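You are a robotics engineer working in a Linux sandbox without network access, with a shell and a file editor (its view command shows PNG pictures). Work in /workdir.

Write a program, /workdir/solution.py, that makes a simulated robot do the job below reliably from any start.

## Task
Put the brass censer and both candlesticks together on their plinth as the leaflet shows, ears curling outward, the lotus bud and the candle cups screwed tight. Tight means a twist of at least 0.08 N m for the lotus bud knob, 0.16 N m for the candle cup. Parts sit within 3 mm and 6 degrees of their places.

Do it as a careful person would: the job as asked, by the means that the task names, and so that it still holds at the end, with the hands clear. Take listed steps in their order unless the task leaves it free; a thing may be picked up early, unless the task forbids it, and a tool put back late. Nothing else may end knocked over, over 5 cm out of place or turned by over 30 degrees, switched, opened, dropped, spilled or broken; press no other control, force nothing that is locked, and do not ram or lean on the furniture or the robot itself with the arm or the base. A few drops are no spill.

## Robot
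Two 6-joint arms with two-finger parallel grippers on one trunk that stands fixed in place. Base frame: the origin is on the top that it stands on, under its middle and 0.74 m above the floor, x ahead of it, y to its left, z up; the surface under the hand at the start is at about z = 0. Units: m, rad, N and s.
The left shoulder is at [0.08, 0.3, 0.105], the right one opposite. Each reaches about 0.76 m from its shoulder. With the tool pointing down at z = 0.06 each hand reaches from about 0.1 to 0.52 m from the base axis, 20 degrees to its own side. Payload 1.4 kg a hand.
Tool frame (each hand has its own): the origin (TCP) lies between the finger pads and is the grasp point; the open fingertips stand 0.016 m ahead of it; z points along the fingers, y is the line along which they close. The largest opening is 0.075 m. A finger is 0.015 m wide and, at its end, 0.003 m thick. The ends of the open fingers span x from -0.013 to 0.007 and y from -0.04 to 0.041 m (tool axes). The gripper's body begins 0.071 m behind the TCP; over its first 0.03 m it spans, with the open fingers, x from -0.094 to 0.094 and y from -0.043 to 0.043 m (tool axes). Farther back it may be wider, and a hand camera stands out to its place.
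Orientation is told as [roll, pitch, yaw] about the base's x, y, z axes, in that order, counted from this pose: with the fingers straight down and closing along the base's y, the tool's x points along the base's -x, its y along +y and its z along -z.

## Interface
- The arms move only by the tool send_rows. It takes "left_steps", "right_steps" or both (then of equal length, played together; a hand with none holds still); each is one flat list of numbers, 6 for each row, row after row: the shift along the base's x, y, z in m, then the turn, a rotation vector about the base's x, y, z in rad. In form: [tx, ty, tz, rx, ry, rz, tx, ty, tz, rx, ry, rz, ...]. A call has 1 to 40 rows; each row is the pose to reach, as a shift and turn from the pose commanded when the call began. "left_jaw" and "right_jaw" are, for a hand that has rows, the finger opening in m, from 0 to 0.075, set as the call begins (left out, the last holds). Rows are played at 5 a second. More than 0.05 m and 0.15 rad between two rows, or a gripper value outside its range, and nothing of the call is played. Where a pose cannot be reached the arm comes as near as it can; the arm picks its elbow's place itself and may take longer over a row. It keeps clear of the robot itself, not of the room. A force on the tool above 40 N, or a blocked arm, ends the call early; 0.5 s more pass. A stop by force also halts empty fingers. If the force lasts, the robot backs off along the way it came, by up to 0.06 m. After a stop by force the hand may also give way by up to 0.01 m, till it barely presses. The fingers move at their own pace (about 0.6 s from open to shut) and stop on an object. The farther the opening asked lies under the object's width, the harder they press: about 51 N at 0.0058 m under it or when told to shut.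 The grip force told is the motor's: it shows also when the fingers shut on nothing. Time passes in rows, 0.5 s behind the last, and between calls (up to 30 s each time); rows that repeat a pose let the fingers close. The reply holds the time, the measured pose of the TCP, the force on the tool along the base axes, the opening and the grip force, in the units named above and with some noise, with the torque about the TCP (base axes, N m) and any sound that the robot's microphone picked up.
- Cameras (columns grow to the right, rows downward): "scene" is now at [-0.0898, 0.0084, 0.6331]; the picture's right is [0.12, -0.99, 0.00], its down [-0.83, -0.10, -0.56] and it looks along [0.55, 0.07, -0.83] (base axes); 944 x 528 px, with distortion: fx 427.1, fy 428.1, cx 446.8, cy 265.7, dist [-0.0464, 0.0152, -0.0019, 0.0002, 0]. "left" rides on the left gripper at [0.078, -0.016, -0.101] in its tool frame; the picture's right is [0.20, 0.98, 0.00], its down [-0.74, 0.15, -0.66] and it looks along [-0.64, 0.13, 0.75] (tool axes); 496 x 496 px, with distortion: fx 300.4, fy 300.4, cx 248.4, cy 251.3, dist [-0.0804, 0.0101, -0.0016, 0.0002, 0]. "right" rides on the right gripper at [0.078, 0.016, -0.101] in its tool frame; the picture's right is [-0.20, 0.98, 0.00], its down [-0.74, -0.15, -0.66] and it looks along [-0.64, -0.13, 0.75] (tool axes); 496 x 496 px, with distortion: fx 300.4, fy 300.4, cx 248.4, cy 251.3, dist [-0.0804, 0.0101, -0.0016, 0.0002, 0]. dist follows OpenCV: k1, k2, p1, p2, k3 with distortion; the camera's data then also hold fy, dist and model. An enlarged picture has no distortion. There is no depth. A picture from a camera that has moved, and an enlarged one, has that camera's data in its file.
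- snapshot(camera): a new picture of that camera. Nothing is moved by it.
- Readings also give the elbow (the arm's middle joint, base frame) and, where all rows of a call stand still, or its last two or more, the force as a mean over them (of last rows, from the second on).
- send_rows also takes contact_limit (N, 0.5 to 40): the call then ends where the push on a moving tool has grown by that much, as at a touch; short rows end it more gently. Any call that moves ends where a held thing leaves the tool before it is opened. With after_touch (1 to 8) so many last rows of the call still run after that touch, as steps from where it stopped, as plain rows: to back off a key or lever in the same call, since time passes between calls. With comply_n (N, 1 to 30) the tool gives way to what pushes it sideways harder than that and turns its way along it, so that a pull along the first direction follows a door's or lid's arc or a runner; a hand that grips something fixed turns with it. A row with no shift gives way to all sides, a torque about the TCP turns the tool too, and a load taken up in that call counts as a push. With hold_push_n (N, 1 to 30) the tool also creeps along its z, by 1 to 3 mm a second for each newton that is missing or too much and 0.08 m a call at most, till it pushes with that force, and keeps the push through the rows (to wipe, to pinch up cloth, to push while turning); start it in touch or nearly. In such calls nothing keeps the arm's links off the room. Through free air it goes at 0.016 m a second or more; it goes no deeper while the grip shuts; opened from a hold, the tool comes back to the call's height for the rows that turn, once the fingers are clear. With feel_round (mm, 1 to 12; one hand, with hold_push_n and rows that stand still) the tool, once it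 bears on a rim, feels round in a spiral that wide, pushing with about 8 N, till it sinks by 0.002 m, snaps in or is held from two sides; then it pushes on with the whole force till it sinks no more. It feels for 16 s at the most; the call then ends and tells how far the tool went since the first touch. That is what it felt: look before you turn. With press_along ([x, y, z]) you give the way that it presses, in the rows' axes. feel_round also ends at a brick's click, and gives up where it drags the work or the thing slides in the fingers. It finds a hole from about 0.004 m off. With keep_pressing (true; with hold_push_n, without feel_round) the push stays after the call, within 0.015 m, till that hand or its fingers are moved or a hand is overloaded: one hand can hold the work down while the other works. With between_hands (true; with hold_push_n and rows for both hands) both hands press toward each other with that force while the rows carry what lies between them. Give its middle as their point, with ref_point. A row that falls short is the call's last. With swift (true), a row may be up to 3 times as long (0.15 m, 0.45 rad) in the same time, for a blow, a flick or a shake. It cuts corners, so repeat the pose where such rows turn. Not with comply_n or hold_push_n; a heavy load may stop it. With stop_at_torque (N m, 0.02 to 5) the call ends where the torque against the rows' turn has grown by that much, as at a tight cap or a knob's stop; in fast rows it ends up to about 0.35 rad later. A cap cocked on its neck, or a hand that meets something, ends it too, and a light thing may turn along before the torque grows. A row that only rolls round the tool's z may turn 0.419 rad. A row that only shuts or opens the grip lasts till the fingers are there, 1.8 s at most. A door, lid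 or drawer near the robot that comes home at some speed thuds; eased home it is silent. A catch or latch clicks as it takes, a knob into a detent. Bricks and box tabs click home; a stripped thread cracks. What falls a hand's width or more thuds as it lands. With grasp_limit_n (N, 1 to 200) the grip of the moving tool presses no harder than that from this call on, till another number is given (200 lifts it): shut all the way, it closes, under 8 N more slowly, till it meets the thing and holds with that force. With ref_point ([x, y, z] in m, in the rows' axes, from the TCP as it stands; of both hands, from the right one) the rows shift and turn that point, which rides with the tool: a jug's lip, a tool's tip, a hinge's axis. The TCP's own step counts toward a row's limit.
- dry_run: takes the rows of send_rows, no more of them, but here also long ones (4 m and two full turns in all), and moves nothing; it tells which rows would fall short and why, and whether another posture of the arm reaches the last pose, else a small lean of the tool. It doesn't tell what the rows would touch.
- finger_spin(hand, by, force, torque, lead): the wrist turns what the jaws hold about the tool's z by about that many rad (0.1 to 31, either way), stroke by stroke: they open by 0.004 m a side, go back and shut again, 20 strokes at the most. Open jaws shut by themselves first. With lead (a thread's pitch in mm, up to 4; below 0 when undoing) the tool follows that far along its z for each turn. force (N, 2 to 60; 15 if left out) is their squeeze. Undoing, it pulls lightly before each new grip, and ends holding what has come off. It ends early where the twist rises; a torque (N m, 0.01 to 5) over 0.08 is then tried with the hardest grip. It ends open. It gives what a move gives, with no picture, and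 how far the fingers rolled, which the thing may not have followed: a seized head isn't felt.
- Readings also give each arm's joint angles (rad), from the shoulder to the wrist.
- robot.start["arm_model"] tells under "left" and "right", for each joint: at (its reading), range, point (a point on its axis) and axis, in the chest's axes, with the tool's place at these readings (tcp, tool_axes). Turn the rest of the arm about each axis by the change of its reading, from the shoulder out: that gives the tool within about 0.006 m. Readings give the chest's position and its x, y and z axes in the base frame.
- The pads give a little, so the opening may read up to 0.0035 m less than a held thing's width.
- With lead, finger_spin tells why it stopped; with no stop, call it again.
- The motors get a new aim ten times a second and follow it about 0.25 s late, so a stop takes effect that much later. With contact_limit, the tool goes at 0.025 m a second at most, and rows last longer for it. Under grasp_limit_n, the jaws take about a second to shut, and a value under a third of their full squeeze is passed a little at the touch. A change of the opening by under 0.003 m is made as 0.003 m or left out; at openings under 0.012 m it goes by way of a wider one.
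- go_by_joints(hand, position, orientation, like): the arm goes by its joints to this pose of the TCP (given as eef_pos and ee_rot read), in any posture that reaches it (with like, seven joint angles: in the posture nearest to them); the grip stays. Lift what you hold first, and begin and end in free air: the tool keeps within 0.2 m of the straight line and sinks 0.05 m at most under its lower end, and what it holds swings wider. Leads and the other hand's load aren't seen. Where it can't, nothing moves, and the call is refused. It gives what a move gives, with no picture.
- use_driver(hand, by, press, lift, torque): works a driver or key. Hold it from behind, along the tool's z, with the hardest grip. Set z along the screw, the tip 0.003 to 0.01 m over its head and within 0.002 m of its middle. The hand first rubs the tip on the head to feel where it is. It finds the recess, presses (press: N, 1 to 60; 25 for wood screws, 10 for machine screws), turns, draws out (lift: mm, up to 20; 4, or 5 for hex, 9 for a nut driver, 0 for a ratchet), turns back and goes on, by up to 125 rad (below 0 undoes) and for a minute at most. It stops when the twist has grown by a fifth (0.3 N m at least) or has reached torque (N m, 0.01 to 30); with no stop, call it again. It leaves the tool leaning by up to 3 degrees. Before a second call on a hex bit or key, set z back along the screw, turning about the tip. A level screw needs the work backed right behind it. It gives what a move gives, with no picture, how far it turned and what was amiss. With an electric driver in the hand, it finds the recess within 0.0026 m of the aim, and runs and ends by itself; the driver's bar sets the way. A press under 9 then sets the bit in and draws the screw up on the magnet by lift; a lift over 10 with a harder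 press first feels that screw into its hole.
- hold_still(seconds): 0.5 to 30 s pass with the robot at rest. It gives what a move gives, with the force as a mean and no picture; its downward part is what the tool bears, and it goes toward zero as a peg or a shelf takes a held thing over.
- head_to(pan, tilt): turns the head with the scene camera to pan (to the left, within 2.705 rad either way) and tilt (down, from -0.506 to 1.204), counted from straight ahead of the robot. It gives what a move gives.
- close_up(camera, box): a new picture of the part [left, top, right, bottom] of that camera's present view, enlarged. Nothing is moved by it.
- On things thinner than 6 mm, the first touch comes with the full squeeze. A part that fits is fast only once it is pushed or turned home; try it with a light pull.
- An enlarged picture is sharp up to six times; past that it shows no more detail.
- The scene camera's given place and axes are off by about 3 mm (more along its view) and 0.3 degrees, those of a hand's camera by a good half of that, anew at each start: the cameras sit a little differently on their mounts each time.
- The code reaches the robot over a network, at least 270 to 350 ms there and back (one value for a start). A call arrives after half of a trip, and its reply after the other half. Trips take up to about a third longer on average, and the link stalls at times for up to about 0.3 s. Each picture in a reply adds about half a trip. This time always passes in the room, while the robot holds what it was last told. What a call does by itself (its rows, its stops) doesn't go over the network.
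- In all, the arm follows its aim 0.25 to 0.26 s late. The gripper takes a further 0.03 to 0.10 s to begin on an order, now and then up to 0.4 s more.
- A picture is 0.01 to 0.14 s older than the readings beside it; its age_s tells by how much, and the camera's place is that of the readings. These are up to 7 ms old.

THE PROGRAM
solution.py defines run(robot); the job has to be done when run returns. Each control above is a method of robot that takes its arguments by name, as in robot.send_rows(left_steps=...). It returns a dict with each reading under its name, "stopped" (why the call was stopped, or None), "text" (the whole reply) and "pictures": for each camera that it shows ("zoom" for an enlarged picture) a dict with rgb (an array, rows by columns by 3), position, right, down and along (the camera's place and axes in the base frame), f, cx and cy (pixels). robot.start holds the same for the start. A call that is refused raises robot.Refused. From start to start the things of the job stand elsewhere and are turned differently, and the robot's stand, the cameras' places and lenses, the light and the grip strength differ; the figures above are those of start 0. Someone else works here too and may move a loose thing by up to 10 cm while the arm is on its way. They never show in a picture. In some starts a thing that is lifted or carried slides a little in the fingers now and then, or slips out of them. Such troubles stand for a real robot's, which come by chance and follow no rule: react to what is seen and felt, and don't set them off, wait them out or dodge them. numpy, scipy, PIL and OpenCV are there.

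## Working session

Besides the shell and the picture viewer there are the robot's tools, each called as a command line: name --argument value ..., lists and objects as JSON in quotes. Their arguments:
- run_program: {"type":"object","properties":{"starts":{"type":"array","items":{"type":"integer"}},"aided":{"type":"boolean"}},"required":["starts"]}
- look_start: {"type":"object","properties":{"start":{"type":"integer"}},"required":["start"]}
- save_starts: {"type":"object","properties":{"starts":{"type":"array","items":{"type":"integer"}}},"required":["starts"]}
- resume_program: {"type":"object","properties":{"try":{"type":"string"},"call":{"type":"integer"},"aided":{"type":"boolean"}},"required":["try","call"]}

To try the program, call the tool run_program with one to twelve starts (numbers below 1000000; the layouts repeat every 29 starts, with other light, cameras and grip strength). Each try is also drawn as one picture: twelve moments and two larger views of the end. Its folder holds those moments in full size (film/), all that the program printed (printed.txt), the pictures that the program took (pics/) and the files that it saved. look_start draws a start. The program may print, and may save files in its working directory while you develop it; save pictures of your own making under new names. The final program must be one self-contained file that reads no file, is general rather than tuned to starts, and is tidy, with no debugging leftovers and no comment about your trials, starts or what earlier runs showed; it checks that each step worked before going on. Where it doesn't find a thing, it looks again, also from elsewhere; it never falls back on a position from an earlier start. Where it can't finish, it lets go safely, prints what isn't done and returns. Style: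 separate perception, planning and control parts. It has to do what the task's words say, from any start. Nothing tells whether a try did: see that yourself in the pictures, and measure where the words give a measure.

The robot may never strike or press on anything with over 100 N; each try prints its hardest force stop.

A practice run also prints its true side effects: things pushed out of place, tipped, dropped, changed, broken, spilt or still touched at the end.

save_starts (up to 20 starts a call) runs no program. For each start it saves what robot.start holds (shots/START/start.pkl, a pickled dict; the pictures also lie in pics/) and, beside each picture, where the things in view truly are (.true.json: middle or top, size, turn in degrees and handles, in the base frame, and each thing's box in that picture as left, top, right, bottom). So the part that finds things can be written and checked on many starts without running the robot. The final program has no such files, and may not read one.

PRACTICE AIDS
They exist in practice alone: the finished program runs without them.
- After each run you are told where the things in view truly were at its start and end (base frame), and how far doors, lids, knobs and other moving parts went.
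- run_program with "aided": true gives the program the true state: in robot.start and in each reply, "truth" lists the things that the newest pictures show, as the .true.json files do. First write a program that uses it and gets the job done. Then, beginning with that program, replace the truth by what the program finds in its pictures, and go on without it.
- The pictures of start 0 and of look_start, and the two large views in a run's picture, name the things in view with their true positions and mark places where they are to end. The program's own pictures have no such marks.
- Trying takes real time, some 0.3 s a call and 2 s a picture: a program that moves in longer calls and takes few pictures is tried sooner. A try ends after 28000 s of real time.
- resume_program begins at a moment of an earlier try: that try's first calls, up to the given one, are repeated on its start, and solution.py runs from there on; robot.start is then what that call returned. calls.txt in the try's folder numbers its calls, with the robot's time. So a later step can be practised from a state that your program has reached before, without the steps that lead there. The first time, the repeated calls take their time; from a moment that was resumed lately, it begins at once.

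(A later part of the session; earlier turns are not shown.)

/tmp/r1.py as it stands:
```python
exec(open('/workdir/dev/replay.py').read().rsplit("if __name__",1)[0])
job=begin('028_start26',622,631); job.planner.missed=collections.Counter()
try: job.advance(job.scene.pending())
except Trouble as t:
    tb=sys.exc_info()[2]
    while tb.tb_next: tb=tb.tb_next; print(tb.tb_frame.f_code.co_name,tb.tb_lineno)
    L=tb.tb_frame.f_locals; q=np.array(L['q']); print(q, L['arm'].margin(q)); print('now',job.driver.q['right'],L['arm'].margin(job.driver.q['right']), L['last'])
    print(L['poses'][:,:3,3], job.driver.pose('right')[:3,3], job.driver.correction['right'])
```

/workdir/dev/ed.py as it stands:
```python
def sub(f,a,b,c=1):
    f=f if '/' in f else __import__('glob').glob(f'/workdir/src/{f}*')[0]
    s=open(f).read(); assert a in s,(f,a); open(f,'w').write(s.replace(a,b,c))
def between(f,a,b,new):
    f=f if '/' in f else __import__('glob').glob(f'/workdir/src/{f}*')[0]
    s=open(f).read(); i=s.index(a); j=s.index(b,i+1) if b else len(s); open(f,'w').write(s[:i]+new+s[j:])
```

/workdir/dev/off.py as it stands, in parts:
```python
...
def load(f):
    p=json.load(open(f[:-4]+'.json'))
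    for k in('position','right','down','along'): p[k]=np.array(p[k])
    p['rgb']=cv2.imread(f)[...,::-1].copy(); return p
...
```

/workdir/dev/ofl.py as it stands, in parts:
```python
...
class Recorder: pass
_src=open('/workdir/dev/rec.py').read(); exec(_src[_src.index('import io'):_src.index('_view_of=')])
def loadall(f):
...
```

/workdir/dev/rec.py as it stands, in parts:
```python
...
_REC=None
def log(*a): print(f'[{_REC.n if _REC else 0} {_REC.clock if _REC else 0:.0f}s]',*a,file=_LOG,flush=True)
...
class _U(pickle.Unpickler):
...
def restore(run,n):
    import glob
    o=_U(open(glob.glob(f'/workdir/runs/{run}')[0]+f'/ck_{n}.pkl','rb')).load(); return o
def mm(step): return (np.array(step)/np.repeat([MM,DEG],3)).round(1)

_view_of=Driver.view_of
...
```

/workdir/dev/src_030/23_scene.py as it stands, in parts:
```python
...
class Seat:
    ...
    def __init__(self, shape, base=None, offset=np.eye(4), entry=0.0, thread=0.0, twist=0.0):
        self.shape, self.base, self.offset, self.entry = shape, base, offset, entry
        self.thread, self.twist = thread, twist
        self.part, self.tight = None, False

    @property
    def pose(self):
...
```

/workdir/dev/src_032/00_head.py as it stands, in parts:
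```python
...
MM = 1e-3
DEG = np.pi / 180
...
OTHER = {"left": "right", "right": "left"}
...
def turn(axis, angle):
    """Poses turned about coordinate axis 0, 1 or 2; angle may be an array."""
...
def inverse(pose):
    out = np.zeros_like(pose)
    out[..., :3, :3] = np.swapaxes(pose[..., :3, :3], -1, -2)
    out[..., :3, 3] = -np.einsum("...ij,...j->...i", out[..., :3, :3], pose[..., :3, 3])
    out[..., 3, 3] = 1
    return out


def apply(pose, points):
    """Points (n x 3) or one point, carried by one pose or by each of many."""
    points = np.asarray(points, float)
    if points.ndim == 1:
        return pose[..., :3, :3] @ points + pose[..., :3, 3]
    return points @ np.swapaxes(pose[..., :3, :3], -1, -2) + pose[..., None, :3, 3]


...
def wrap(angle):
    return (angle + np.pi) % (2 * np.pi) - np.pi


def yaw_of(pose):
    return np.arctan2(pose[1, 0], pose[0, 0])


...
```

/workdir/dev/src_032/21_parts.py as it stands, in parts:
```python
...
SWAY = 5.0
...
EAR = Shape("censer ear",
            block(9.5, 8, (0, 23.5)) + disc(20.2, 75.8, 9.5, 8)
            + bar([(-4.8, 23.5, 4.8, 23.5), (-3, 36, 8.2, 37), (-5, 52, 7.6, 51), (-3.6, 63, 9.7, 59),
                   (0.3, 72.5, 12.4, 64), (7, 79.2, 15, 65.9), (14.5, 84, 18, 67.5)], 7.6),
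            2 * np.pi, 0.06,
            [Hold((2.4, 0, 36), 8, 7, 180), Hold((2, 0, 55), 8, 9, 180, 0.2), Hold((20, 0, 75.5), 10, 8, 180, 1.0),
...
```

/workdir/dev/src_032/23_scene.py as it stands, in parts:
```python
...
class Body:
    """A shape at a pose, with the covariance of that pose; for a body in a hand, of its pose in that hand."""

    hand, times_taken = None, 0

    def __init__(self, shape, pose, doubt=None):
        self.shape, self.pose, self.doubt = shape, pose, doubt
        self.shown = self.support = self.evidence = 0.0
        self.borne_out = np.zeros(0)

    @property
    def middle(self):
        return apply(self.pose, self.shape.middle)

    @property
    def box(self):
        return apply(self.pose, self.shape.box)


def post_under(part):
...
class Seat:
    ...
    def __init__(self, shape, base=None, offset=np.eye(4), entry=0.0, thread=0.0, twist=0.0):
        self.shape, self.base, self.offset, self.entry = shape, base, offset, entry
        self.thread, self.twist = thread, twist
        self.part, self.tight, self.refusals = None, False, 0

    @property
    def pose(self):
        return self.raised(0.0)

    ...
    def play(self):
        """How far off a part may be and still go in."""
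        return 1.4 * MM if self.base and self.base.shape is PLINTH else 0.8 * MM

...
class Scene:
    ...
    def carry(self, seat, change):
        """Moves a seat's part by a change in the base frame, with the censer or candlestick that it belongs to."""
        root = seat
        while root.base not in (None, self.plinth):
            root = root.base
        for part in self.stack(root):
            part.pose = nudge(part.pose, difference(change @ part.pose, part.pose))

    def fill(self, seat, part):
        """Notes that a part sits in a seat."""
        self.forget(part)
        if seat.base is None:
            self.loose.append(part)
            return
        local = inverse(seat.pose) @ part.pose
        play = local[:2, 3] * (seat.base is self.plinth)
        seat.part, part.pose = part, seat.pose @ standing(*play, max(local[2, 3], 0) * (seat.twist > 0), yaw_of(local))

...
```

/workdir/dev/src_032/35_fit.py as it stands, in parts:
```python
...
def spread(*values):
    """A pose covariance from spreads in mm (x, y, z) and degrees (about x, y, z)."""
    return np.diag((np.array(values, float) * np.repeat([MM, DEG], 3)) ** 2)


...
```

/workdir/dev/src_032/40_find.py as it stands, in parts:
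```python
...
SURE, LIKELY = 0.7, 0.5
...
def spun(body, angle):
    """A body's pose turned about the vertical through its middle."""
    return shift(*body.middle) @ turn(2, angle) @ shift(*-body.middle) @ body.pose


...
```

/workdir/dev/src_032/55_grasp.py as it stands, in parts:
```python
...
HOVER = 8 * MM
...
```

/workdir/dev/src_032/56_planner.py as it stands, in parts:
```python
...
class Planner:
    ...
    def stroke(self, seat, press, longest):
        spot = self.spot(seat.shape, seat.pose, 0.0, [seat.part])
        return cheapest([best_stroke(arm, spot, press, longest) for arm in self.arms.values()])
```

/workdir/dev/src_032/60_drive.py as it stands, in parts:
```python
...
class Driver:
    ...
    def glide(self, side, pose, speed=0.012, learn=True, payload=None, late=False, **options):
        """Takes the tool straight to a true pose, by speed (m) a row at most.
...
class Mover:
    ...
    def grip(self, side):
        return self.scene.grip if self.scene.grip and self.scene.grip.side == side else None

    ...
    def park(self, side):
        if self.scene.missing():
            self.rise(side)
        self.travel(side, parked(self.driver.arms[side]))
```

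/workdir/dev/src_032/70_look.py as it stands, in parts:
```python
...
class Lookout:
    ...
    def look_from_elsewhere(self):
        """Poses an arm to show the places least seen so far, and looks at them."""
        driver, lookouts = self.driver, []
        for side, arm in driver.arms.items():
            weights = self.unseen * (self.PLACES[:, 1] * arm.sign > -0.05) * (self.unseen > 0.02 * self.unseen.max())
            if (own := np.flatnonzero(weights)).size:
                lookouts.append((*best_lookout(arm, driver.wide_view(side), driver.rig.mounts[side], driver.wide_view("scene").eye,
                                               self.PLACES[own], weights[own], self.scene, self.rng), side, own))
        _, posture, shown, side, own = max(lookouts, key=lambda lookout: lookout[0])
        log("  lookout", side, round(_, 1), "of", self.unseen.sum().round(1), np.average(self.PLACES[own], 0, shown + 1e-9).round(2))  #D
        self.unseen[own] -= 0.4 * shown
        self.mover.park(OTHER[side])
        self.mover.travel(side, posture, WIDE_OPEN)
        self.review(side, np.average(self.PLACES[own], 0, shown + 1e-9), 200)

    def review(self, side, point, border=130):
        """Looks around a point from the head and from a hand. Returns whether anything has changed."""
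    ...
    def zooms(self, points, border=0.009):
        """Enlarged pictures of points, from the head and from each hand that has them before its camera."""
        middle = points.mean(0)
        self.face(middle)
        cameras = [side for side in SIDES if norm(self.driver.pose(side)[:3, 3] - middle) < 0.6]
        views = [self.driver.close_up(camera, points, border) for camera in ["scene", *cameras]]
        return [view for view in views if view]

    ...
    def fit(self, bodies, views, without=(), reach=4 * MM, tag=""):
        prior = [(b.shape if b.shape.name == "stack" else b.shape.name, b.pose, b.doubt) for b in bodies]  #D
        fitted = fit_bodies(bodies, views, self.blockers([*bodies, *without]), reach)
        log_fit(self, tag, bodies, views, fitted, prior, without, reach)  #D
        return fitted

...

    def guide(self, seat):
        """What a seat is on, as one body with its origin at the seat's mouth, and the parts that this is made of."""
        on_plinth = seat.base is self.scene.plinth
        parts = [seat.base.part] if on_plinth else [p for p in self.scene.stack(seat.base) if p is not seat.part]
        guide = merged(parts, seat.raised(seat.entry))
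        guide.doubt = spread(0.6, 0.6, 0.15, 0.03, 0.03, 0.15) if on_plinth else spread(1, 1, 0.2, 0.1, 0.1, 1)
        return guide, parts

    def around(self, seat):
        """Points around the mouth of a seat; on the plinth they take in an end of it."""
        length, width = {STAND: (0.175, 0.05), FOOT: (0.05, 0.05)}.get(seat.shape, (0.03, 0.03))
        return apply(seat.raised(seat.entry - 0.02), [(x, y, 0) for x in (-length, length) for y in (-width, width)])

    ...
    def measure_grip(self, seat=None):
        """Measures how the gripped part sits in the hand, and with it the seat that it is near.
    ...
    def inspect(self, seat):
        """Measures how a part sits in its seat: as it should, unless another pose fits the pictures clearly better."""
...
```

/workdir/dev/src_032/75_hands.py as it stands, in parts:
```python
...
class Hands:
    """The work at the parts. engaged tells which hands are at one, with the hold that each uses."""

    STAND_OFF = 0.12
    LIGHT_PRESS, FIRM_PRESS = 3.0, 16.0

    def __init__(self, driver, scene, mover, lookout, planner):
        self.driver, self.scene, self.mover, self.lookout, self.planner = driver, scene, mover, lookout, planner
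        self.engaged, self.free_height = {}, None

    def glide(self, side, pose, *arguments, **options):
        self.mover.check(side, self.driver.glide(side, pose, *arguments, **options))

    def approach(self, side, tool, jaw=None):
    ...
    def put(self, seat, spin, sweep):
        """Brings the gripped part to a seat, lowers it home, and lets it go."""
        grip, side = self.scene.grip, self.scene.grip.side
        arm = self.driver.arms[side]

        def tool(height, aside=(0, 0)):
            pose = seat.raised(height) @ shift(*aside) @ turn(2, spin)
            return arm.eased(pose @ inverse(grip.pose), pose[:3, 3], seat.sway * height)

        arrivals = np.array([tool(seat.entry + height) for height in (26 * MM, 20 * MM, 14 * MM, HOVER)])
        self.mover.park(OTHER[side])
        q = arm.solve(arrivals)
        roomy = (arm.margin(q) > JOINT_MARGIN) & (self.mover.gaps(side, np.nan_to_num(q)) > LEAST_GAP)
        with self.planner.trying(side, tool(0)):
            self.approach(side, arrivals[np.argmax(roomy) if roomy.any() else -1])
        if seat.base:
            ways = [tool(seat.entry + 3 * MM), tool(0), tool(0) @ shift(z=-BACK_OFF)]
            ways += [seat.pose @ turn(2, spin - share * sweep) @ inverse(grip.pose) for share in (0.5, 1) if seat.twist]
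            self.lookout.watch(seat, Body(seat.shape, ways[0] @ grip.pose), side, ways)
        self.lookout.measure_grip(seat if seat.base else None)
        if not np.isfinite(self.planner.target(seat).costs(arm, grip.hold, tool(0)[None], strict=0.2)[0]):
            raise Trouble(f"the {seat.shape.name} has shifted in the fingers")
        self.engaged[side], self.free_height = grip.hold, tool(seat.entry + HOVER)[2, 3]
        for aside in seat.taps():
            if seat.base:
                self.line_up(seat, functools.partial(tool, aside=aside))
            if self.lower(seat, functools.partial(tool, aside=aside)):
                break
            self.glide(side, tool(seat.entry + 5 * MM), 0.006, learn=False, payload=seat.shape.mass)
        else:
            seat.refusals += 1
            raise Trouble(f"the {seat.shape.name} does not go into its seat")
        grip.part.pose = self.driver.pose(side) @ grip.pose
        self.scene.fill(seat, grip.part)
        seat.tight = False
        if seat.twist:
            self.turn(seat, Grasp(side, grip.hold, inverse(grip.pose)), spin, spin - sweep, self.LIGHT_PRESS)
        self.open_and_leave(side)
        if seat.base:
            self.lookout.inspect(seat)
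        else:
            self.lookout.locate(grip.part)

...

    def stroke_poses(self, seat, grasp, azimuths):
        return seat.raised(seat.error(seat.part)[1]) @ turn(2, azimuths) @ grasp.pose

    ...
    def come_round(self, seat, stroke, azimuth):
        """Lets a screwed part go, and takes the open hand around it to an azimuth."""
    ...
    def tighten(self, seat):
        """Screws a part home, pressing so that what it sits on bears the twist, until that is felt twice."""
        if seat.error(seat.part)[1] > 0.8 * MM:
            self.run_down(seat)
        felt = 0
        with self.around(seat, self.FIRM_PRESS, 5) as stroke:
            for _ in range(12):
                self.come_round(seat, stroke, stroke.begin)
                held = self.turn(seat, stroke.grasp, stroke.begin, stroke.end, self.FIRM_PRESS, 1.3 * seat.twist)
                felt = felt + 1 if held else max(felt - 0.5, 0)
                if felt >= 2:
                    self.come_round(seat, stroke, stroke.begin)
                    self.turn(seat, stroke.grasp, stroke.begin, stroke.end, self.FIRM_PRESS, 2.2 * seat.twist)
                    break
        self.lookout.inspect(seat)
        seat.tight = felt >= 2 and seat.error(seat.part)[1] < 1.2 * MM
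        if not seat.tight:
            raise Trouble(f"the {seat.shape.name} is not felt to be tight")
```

```bash
cd /workdir && cat > /tmp/e3.py <<'EOF'
exec(open('/workdir/dev/ed.py').read())
sub('70','''    def guide(self, seat):''','''    def measure_turn(self, seat):
        """Finds how a seated part is turned within its play, if the pictures tell."""
        part = seat.part
        views = self.zooms(part.box)
        probes = [Body(part.shape, spun(part, yaw * DEG), spread(1, 1, 0.2, 0.1, 0.1, 1.5))
                  for yaw in (0, -1.5, 1.5, -3, 3, -4.5, 4.5)]
        for probe in probes:
            self.fit([probe], views, [part], 3 * MM, "turn")
        best = max(probes, key=lambda probe: probe.support + 0.01 * (probe is probes[0]))
        log("  TURN", [(round(self.scene.askew(p) / DEG, 1), round(p.support, 2)) for p in [part] + probes], truth_askew())  #D
        if best.support > max(LIKELY, min(probe.support for probe in probes)) + 0.08:
            self.scene.spin(seat, yaw_of(inverse(part.pose) @ best.pose))

    def guide(self, seat):''')
sub('23','''    def fill(self, seat, part):''','''    def spin(self, seat, angle):
        """Turns a seat's part about its axis, with all that belongs to it."""
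        self.carry(seat, seat.part.pose @ turn(2, angle) @ inverse(seat.part.pose))

    def askew(self, part):
        """How far a part is turned out of line with the plinth."""
        return wrap(2 * yaw_of(inverse(self.plinth.part.pose) @ part.pose)) / 2

    def fill(self, seat, part):''')
sub('23','''        self.part, self.tight, self.refusals = None, False, 0
''','''        self.part, self.tight = None, False
        self.refusals = self.tightenings = 0
''')
sub('23','''    @property
    def sway(self):
        """How far the part may lean (rad) for each m that it is still to go down."""
        return SWAY if self.base and self.shape is EAR else 0.0
''','''    @property
    def is_socket(self):
        return self.base is not None and self.shape is EAR

    @property
    def sway(self):
        """How far the part may lean (rad) for each m that it is still to go down."""
        return SWAY * self.is_socket
''')
sub('75','''        arrivals = np.array([tool(seat.entry + height) for height in (26 * MM, 20 * MM, 14 * MM, HOVER)])
        self.mover.park(OTHER[side])
''','''        self.mover.park(OTHER[side])
        if seat.is_socket:
            self.lookout.measure_turn(seat.base)
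        arrivals = np.array([tool(seat.entry + height) for height in (26 * MM, 20 * MM, 14 * MM, HOVER)])
''')
sub('75','''        self.lookout.measure_grip(seat if seat.base else None)
''','''        if seat.is_socket:
            self.lookout.measure_turn(seat.base)
        self.lookout.measure_grip(seat if seat.base else None)
''')
sub('75','''        grip.part.pose = self.driver.pose(side) @ grip.pose
        self.scene.fill(seat, grip.part)
        seat.tight = False
''','''        if seat.is_socket:
            with contextlib.suppress(Trouble):
                self.square_up(grip, seat.base)
        grip.part.pose = self.driver.pose(side) @ grip.pose
        self.scene.fill(seat, grip.part)
        seat.tight = False
''')
sub('75','''    def stroke_poses(self''','''    def square_up(self, grip, seat):
        """Turns the bowl in a seat into line with the plinth, by the gripped ear in its socket.

        Screwing the bud down leaves the bowl at one end of its play.
        """
        side, bowl = grip.side, seat.part

        def bearing():
            x, y, _ = apply(inverse(bowl.pose) @ self.driver.pose(side), grip.pose[:3, 3])
            return np.arctan2(y, x)

        for _ in range(4):
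            askew, before = self.scene.askew(bowl), bearing()
            if abs(askew) < 0.7 * DEG:
                return
            self.glide(side, spun(bowl, -askew) @ inverse(bowl.pose) @ self.driver.pose(side), 0.0015)
            log("  square", round(askew / DEG, 1), round(wrap(bearing() - before) / DEG, 1), self.driver.readings[side + "_wrist_force"])  #D
            self.scene.spin(seat, wrap(bearing() - before))
            self.lookout.measure_turn(seat)

    def stroke_poses(self''')
sub('75','''    LIGHT_PRESS, FIRM_PRESS = 3.0, 16.0
''','''    LIGHT_PRESS, FIRM_PRESSES = 3.0, (16.0, 21.0, 25.0)
''')
between('75','''        felt = 0
        with self.around(seat, self.FIRM_PRESS, 5)''','''        self.lookout.inspect(seat)
        seat.tight = felt >= 2''','''        felt, press = 0, self.FIRM_PRESSES[seat.tightenings % len(self.FIRM_PRESSES)]
        seat.tightenings += 1
        with self.around(seat, press, 5) as stroke:
            for _ in range(12):
                self.come_round(seat, stroke, stroke.begin)
                held = self.turn(seat, stroke.grasp, stroke.begin, stroke.end, press, 1.3 * seat.twist)
                felt = felt + 1 if held else max(felt - 0.5, 0)
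                if felt >= 2:
                    self.come_round(seat, stroke, stroke.begin)
                    self.turn(seat, stroke.grasp, stroke.begin, stroke.end, press, 2.2 * seat.twist)
                    break
''')
open('/workdir/dev/rec.py','a').write('''def truth_askew():
    T=_REC.truth or []; b=[t for t in T if 'bowl' in t['name']]; p=[t for t in T if 'plinth' in t['name']]
    return ('truth',(b[0]['yaw']-p[0]['yaw']+90)%180-90) if b and p else ''
''')
sub('/workdir/dev/rec.py','''    o=_U(open(glob.glob(f'/workdir/runs/{run}')[0]+f'/ck_{n}.pkl','rb')).load(); return o''','''    o=_U(open(glob.glob(f'/workdir/runs/{run}')[0]+f'/ck_{n}.pkl','rb')).load()
    for s in o.scene.seats+([o.move.seat] if o.move and o.move.seat else []): s.__dict__.setdefault('tightenings',0); s.__dict__.setdefault('refusals',0)
    return o''')
EOF
python3 /tmp/e3.py; ls dev/*.py | tr '\n' ' '; cat dev/resume.py 2>/dev/null | head -30; grep -E "CHECKPOINT|MOVE censer ear|MOVE fluted" runs/032_start107/log.txt runs/032_start89/log.txt | grep -B1 "MOVE" | cut -c1-90 | head -20
```

```text
dev/an.py dev/an2.py dev/ba.py dev/cal_test.py dev/carve.py dev/carve_show.py dev/cov_stat.py dev/cov_test.py dev/e1.py dev/ed.py dev/few.py dev/fit_test.py dev/kin.py dev/lib.py dev/mont.py dev/off.py dev/ofl.py dev/plan_ck.py dev/plan_test.py dev/r1.py dev/rec.py dev/refine.py dev/replay.py dev/s1.py dev/s2.py dev/s3.py dev/selfc.py dev/servo.py dev/slides.py dev/sv.py dev/t1.py dev/t2.py dev/t3.py dev/t4.py dev/t5.py dev/tour.py dev/tr.py runs/032_start107/log.txt:[560 1002s] CHECKPOINT 560 
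runs/032_start107/log.txt:[560 1002s] MOVE censer ear [0.259 0.006 0.005] left 0 23 1.5 (T
--
runs/032_start107/log.txt:[645 1115s] CHECKPOINT 645 
runs/032_start107/log.txt:[645 1115s] MOVE censer ear [0.302 0.018 0.005] left 0 8 1.6 (Tr
--
runs/032_start107/log.txt:[687 1179s] CHECKPOINT 687 
runs/032_start107/log.txt:[687 1179s] MOVE fluted stem [0.108 0.563 0.   ] left 0 23 0.9 (
--
runs/032_start107/log.txt:[731 1252s] CHECKPOINT 731 
runs/032_start107/log.txt:[731 1252s] MOVE fluted stem [ 0.276 -0.27   0.   ] left 0 45 1.
--
runs/032_start89/log.txt:[527 973s] CHECKPOINT 527 
runs/032_start89/log.txt:[527 973s] MOVE censer ear [0.166 0.069 0.005] left 0 23 1.2 (Tru
--
runs/032_start89/log.txt:[597 1073s] CHECKPOINT 597 
runs/032_start89/log.txt:[597 1073s] MOVE censer ear [0.211 0.068 0.005] left 1 45 0.4 (Tr
--
runs/032_start89/log.txt:[672 1210s] CHECKPOINT 672 
runs/032_start89/log.txt:[672 1210s] MOVE fluted stem [0.141 0.641 0.   ] left 0 30 2.0 (T
```

```bash
cd /workdir && ls src dev && wc -l src/* && cat dev/mk.sh && cat /tmp/e3.py
```

```text
dev:
an.py
an2.py
ba.py
cal_test.py
carve.py
carve_show.py
cov_stat.py
cov_test.py
e1.py
ed.py
few.py
fit_test.py
kin.py
lg.sh
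lib.py
mk.sh
mont.py
off.py
ofl.py
plan_ck.py
plan_test.py
r1.py
rec.py
refine.py
replay.py
s1.py
s2.py
s3.py
selfc.py
servo.py
sl.sh
slides.py
src_025
src_027
src_028
src_030
src_032
sv.py
t1.py
t2.py
t3.py
t4.py
t5.py
tour.py
tr.py

src:
00_head.py
10_arm.py
20_shapes.py
21_parts.py
22_hand.py
23_scene.py
30_view.py
35_fit.py
40_find.py
50_plan.py
55_grasp.py
56_planner.py
60_drive.py
70_look.py
75_hands.py
80_job.py
   125 src/00_head.py
   163 src/10_arm.py
   183 src/20_shapes.py
    66 src/21_parts.py
    57 src/22_hand.py
   204 src/23_scene.py
   293 src/30_view.py
   284 src/35_fit.py
   288 src/40_find.py
   187 src/50_plan.py
   239 src/55_grasp.py
   243 src/56_planner.py
   307 src/60_drive.py
   395 src/70_look.py
   357 src/75_hands.py
   123 src/80_job.py
  3514 total
#!/bin/bash
cd /workdir; cat src/[0-8]*.py dev/rec.py "$@" > solution.py; python3 -m py_compile solution.py; date
exec(open('/workdir/dev/ed.py').read())
sub('70','''    def guide(self, seat):''','''    def measure_turn(self, seat):
        """Finds how a seated part is turned within its play, if the pictures tell."""
        part = seat.part
        views = self.zooms(part.box)
        probes = [Body(part.shape, spun(part, yaw * DEG), spread(1, 1, 0.2, 0.1, 0.1, 1.5))
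                  for yaw in (0, -1.5, 1.5, -3, 3, -4.5, 4.5)]
        for probe in probes:
            self.fit([probe], views, [part], 3 * MM, "turn")
        best = max(probes, key=lambda probe: probe.support + 0.01 * (probe is probes[0]))
        log("  TURN", [(round(self.scene.askew(p) / DEG, 1), round(p.support, 2)) for p in [part] + probes], truth_askew())  #D
        if best.support > max(LIKELY, min(probe.support for probe in probes)) + 0.08:
            self.scene.spin(seat, yaw_of(inverse(part.pose) @ best.pose))

    def guide(self, seat):''')
sub('23','''    def fill(self, seat, part):''','''    def spin(self, seat, angle):
        """Turns a seat's part about its axis, with all that belongs to it."""
        self.carry(seat, seat.part.pose @ turn(2, angle) @ inverse(seat.part.pose))

    def askew(self, part):
        """How far a part is turned out of line with the plinth."""
        return wrap(2 * yaw_of(inverse(self.plinth.part.pose) @ part.pose)) / 2

    def fill(self, seat, part):''')
sub('23','''        self.part, self.tight, self.refusals = None, False, 0
''','''        self.part, self.tight = None, False
        self.refusals = self.tightenings = 0
''')
sub('23','''    @property
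    def sway(self):
        """How far the part may lean (rad) for each m that it is still to go down."""
        return SWAY if self.base and self.shape is EAR else 0.0
''','''    @property
    def is_socket(self):
        return self.base is not None and self.shape is EAR

    @property
    def sway(self):
        """How far the part may lean (rad) for each m that it is still to go down."""
        return SWAY * self.is_socket
''')
sub('75','''        arrivals = np.array([tool(seat.entry + height) for height in (26 * MM, 20 * MM, 14 * MM, HOVER)])
        self.mover.park(OTHER[side])
''','''        self.mover.park(OTHER[side])
        if seat.is_socket:
            self.lookout.measure_turn(seat.base)
        arrivals = np.array([tool(seat.entry + height) for height in (26 * MM, 20 * MM, 14 * MM, HOVER)])
''')
sub('75','''        self.lookout.measure_grip(seat if seat.base else None)
''','''        if seat.is_socket:
            self.lookout.measure_turn(seat.base)
        self.lookout.measure_grip(seat if seat.base else None)
''')
sub('75','''        grip.part.pose = self.driver.pose(side) @ grip.pose
        self.scene.fill(seat, grip.part)
        seat.tight = False
''','''        if seat.is_socket:
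            with contextlib.suppress(Trouble):
                self.square_up(grip, seat.base)
        grip.part.pose = self.driver.pose(side) @ grip.pose
        self.scene.fill(seat, grip.part)
        seat.tight = False
''')
sub('75','''    def stroke_poses(self''','''    def square_up(self, grip, seat):
        """Turns the bowl in a seat into line with the plinth, by the gripped ear in its socket.

        Screwing the bud down leaves the bowl at one end of its play.
        """
        side, bowl = grip.side, seat.part

        def bearing():
            x, y, _ = apply(inverse(bowl.pose) @ self.driver.pose(side), grip.pose[:3, 3])
            return np.arctan2(y, x)

        for _ in range(4):
            askew, before = self.scene.askew(bowl), bearing()
            if abs(askew) < 0.7 * DEG:
                return
            self.glide(side, spun(bowl, -askew) @ inverse(bowl.pose) @ self.driver.pose(side), 0.0015)
            log("  square", round(askew / DEG, 1), round(wrap(bearing() - before) / DEG, 1), self.driver.readings[side + "_wrist_force"])  #D
            self.scene.spin(seat, wrap(bearing() - before))
            self.lookout.measure_turn(seat)

    def stroke_poses(self''')
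sub('75','''    LIGHT_PRESS, FIRM_PRESS = 3.0, 16.0
''','''    LIGHT_PRESS, FIRM_PRESSES = 3.0, (16.0, 21.0, 25.0)
''')
between('75','''        felt = 0
        with self.around(seat, self.FIRM_PRESS, 5)''','''        self.lookout.inspect(seat)
        seat.tight = felt >= 2''','''        felt, press = 0, self.FIRM_PRESSES[seat.tightenings % len(self.FIRM_PRESSES)]
        seat.tightenings += 1
        with self.around(seat, press, 5) as stroke:
            for _ in range(12):
                self.come_round(seat, stroke, stroke.begin)
                held = self.turn(seat, stroke.grasp, stroke.begin, stroke.end, press, 1.3 * seat.twist)
                felt = felt + 1 if held else max(felt - 0.5, 0)
                if felt >= 2:
                    self.come_round(seat, stroke, stroke.begin)
                    self.turn(seat, stroke.grasp, stroke.begin, stroke.end, press, 2.2 * seat.twist)
                    break
''')
open('/workdir/dev/rec.py','a').write('''def truth_askew():
    T=_REC.truth or []; b=[t for t in T if 'bowl' in t['name']]; p=[t for t in T if 'plinth' in t['name']]
    return ('truth',(b[0]['yaw']-p[0]['yaw']+90)%180-90) if b and p else ''
''')
sub('/workdir/dev/rec.py','''    o=_U(open(glob.glob(f'/workdir/runs/{run}')[0]+f'/ck_{n}.pkl','rb')).load(); return o''','''    o=_U(open(glob.glob(f'/workdir/runs/{run}')[0]+f'/ck_{n}.pkl','rb')).load()
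    for s in o.scene.seats+([o.move.seat] if o.move and o.move.seat else []): s.__dict__.setdefault('tightenings',0); s.__dict__.setdefault('refusals',0)
    return o''')
```

```bash
cd /workdir && cat dev/rec.py && cat dev/few.py && ls dev/r*.py dev/t*.py && cat dev/r1.py
```

```text
import pickle, time, traceback
np.set_printoptions(precision=4,suppress=True,linewidth=200)
_LOG=open('log.txt','w')
_REC=None
def log(*a): print(f'[{_REC.n if _REC else 0} {_REC.clock if _REC else 0:.0f}s]',*a,file=_LOG,flush=True)
class Recorder:
    def __init__(s,robot):
        global _REC; _REC=s
        s._r=robot; s.start=robot.start; s.Refused=robot.Refused; s.n=0; s.f=open('rec.pkl','wb'); s.truth=robot.start.get('truth'); s.clock=0
    def __getattr__(s,name):
        def f(**k):
            r=getattr(s._r,name)(**k); s.n+=1; s.clock=r.get('clock',s.clock)
            if r.get('truth'): s.truth=r['truth']
            pickle.dump(dict(n=s.n,name=name,args=k,reply={a:b for a,b in r.items() if a!='pictures'},npic=len(r['pictures'])),s.f); s.f.flush()
            extra=[l for l in r['text'].split('\n') if not l.startswith(('left_','right_','chest','clock','head pan','truth')) and 'joints allow' not in l]
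            if r['stopped'] or (extra and name not in('snapshot','close_up')): log(name,'STOPPED' if r['stopped'] else 'says',r['stopped'],extra)
            return r
        return f
_VF=open('views.pkl','wb')
def keep(tag,view,**k):
    pickle.dump(dict(tag=tag,n=getattr(view,'n',_REC.n),camera=view.camera,pose=view.pose,q=view.q,lag=view.lag,**k),_VF); _VF.flush()
import io
_SHAPES=lambda:{s.name:s for s in list(PARTS)+[PLINTH,EAR_POST,POST]}
class _P(pickle.Pickler):
    def persistent_id(s,o):
        if isinstance(o,Shape) and o.name in _SHAPES(): return ('shape',o.name)
        if isinstance(o,Recorder): return ('robot',)
        if isinstance(o,Hold):
            for sh in PARTS:
                if o in sh.holds: return ('hold',sh.name,sh.holds.index(o))
        if isinstance(o,View): return ('none',)
        if isinstance(o,np.ndarray) and o.ndim==3 and o.dtype==np.uint8: return ('img',o.shape)
class _U(pickle.Unpickler):
    def find_class(s,m,n): return globals()[n] if m=='solution_x' else super().find_class(m,n)
    def persistent_load(s,p): return _SHAPES()[p[1]] if p[0]=='shape' else _SHAPES()[p[1]].holds[p[2]] if p[0]=='hold' else _REC if p[0]=='robot' else np.zeros(p[1],np.uint8) if p[0]=='img' else None
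def checkpoint(o,tag=''):
    import sys,types
    m=sys.modules.setdefault('solution_x',types.ModuleType('solution_x'))
    for k,c in list(globals().items()):
        if isinstance(c,type) and c.__module__==__name__ or isinstance(c,type) and c.__module__=='solution_x': c.__module__='solution_x'; setattr(m,k,c)
    log('CHECKPOINT',_REC.n,tag); f=open(f'ck_{_REC.n}.pkl','wb'); _P(f).dump(o); f.close()
def restore(run,n):
    import glob
    o=_U(open(glob.glob(f'/workdir/runs/{run}')[0]+f'/ck_{n}.pkl','rb')).load()
    for s in o.scene.seats+([o.move.seat] if o.move and o.move.seat else []): s.__dict__.setdefault('tightenings',0); s.__dict__.setdefault('refusals',0)
    return o
def mm(step): return (np.array(step)/np.repeat([MM,DEG],3)).round(1)

_view_of=Driver.view_of
def _vo(s,picture,camera):
    v=_view_of(s,picture,camera); v.n=_REC.n; return v
Driver.view_of=_vo
def truth_error(b):
    c=[np.array(t['centre']) for t in _REC.truth or [] if b.shape.name in t['name']]
    if not c: return ''
    e=min((b.middle-p for p in c),key=norm)
    return f'ERR{(e/MM).round(1)}' if norm(e)<0.03 else ''
def log_fit(L,tag,bodies,views,fitted,prior,without,reach):
    d=L.driver; found=fit_bodies.found
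    pri=[(([(p.corners,p.look,p.give,p.round) for p in n.pieces] if not isinstance(n,str) else n),p,c) for n,p,c in prior]
    pickle.dump(dict(tag='fit',what=tag,n=_REC.n,views=[(v.n,v.camera,v.pose) for v in views],doubts=[v.doubt for v in views],hands=[b.hand for b in bodies],prior=pri,post=[b.pose for b in bodies],support=[b.support for b in bodies],reach=reach,
        others=[(b.shape.name,b.pose) for b in L.blockers([*bodies,*without]) if b.shape.look!='robot'],frames={s:d.frames(s) for s in SIDES},widths={s:d.width(s) for s in SIDES},gains=d.rig.gains),_VF); _VF.flush()
    def S(a): return np.array2string(a,separator=' ',max_line_width=200).replace('  ',' ').replace('  ',' ')
    log('  ',tag,' | '.join(f"{b.shape.name[-5:]} {S(mm(difference(b.pose,p[1])))} {b.support:.2f} "+','.join(f'{len(found[k][0])}:{found[k][1].mean():.2f}' for k in found if k[1]==i)+' '+truth_error(b) for i,(b,p) in enumerate(zip(bodies,prior))),
        *[f'cam{S(mm(difference(w.pose,v.pose))[:3])}' for v,w in zip(views,fitted) if v.camera!='scene'])
def after_survey(job):
    sc=job.scene; checkpoint(job,'survey')
    L=[b for b in sc.fixtures if b.shape.name=='leaflet']
    log('LEAFLET',[(b.pose[:3,3].round(3),round(yaw_of(b.pose)/DEG),b.shape.low.round(3),b.shape.high.round(3)) for b in L],'MISSING',[s.name for s in sc.missing()])
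    if L and _REC.truth:
        P=apply(L[0].pose,L[0].shape.corners); job.lookout.face(P.mean(0),200); keep('leaflet',job.driver.close_up('scene',P,0.0))
def truth_askew():
    T=_REC.truth or []; b=[t for t in T if 'bowl' in t['name']]; p=[t for t in T if 'plinth' in t['name']]
    return ('truth',(b[0]['yaw']-p[0]['yaw']+90)%180-90) if b and p else ''
Job.TRIES_FOR_A_STEP=9
dev/r1.py
dev/rec.py
dev/refine.py
dev/replay.py
dev/t1.py
dev/t2.py
dev/t3.py
dev/t4.py
dev/t5.py
dev/tour.py
dev/tr.py
def probe(j):
    d=j.d; rng=np.random.default_rng(0); out=[]
    for side in SIDES:
        arm=d.arms[side]; sg=arm.sign
        for k in range(70):
            aim=[np.array([0,0.]),arm.base[:2],arm.base[:2]*[1,-1],np.array([0.06,0.])][k%4]
            for _ in range(3000):
                a=rng.uniform(-1.6,1.6); p0=np.r_[aim+0.26*np.array([np.cos(a),np.sin(a)]),rng.uniform(0.02,0.2)]; p1=np.r_[aim+rng.normal(size=2)*0.03,p0[2]]
                h=np.arctan2(*(p0[:2]-arm.base[:2])[::-1])+rng.normal()*0.5; T=tool_pose(p0,h,rng.uniform(-0.5,1.0))@turn(2,rng.normal()*0.7)
                Ts=np.array([make_pose(T[:3,:3],p) for p in np.linspace(p0,p1,33)]); Q=arm.backward(Ts); ok=arm.margin(Q)>0.03
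                n=len(ok) if ok.all() else int(np.argmin(ok))
                if n>14 and clearance(arm,Q[:1],0.04,j.fixtures[:1]+j.robot(SIDES[side=='left']))[0]>0.039 and clearance(arm,Q[n-1:n],0.04,j.fixtures[:1]+j.robot(SIDES[side=='left']))[0]<0.01: break
            mid=arm.forward(np.linspace(d.command[side],arm.backward(tool_pose([0.35,0.2*sg,0.22],0,0.6)),4)[1:])
            rows=np.r_[mid,Ts[:n]]; o=arm.forward(d.command[side])
            try: r=d.robot._r.dry_run(**{side+'_steps':np.ravel([difference(t,o) for t in rows]).tolist()})
            except Exception as e: log(e); continue
            out.append(dict(side=side,kind=k%4,Q=Q[:n],text=r['text'],qs=dict(d.q)))
    pickle.dump(out,open('probe.pkl','wb'))
def run(robot):
    robot=Recorder(robot); j=None
    try:
        j=setup(robot); P=j.plinth
        if abs(P.pose[1,3]-0.167)<0.01: probe(j)
        elif abs(P.pose[1,3]+0.02)<0.01:
            st=j.step(STAND,P,shift(z=PLINTH_TOP),.005,[P]); bo=j.step(BOWL,st,shift(z=.045),.010,[st]); li=j.step(LID,bo,shift(z=.068),.007,[bo])
            j.step(KNOB,li,shift(z=.035),.008,[li],True); screw(j)
        else:
            f=j.step(FOOT,P,shift(RING_OFFSET,0,PLINTH_TOP),.005,[P]); top=[]
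            for sh,z in((STEM,35.7),(PAN,85.7),(NECK,101.7),(CUP,139.7)): top=[j.step(sh,f,shift(z=z*MM),(148-z)*MM,[f]+top,sh is CUP)]
            screw(j)
    except Exception: log(traceback.format_exc()); print('EXC'); checkpoint(j,'exc')
```

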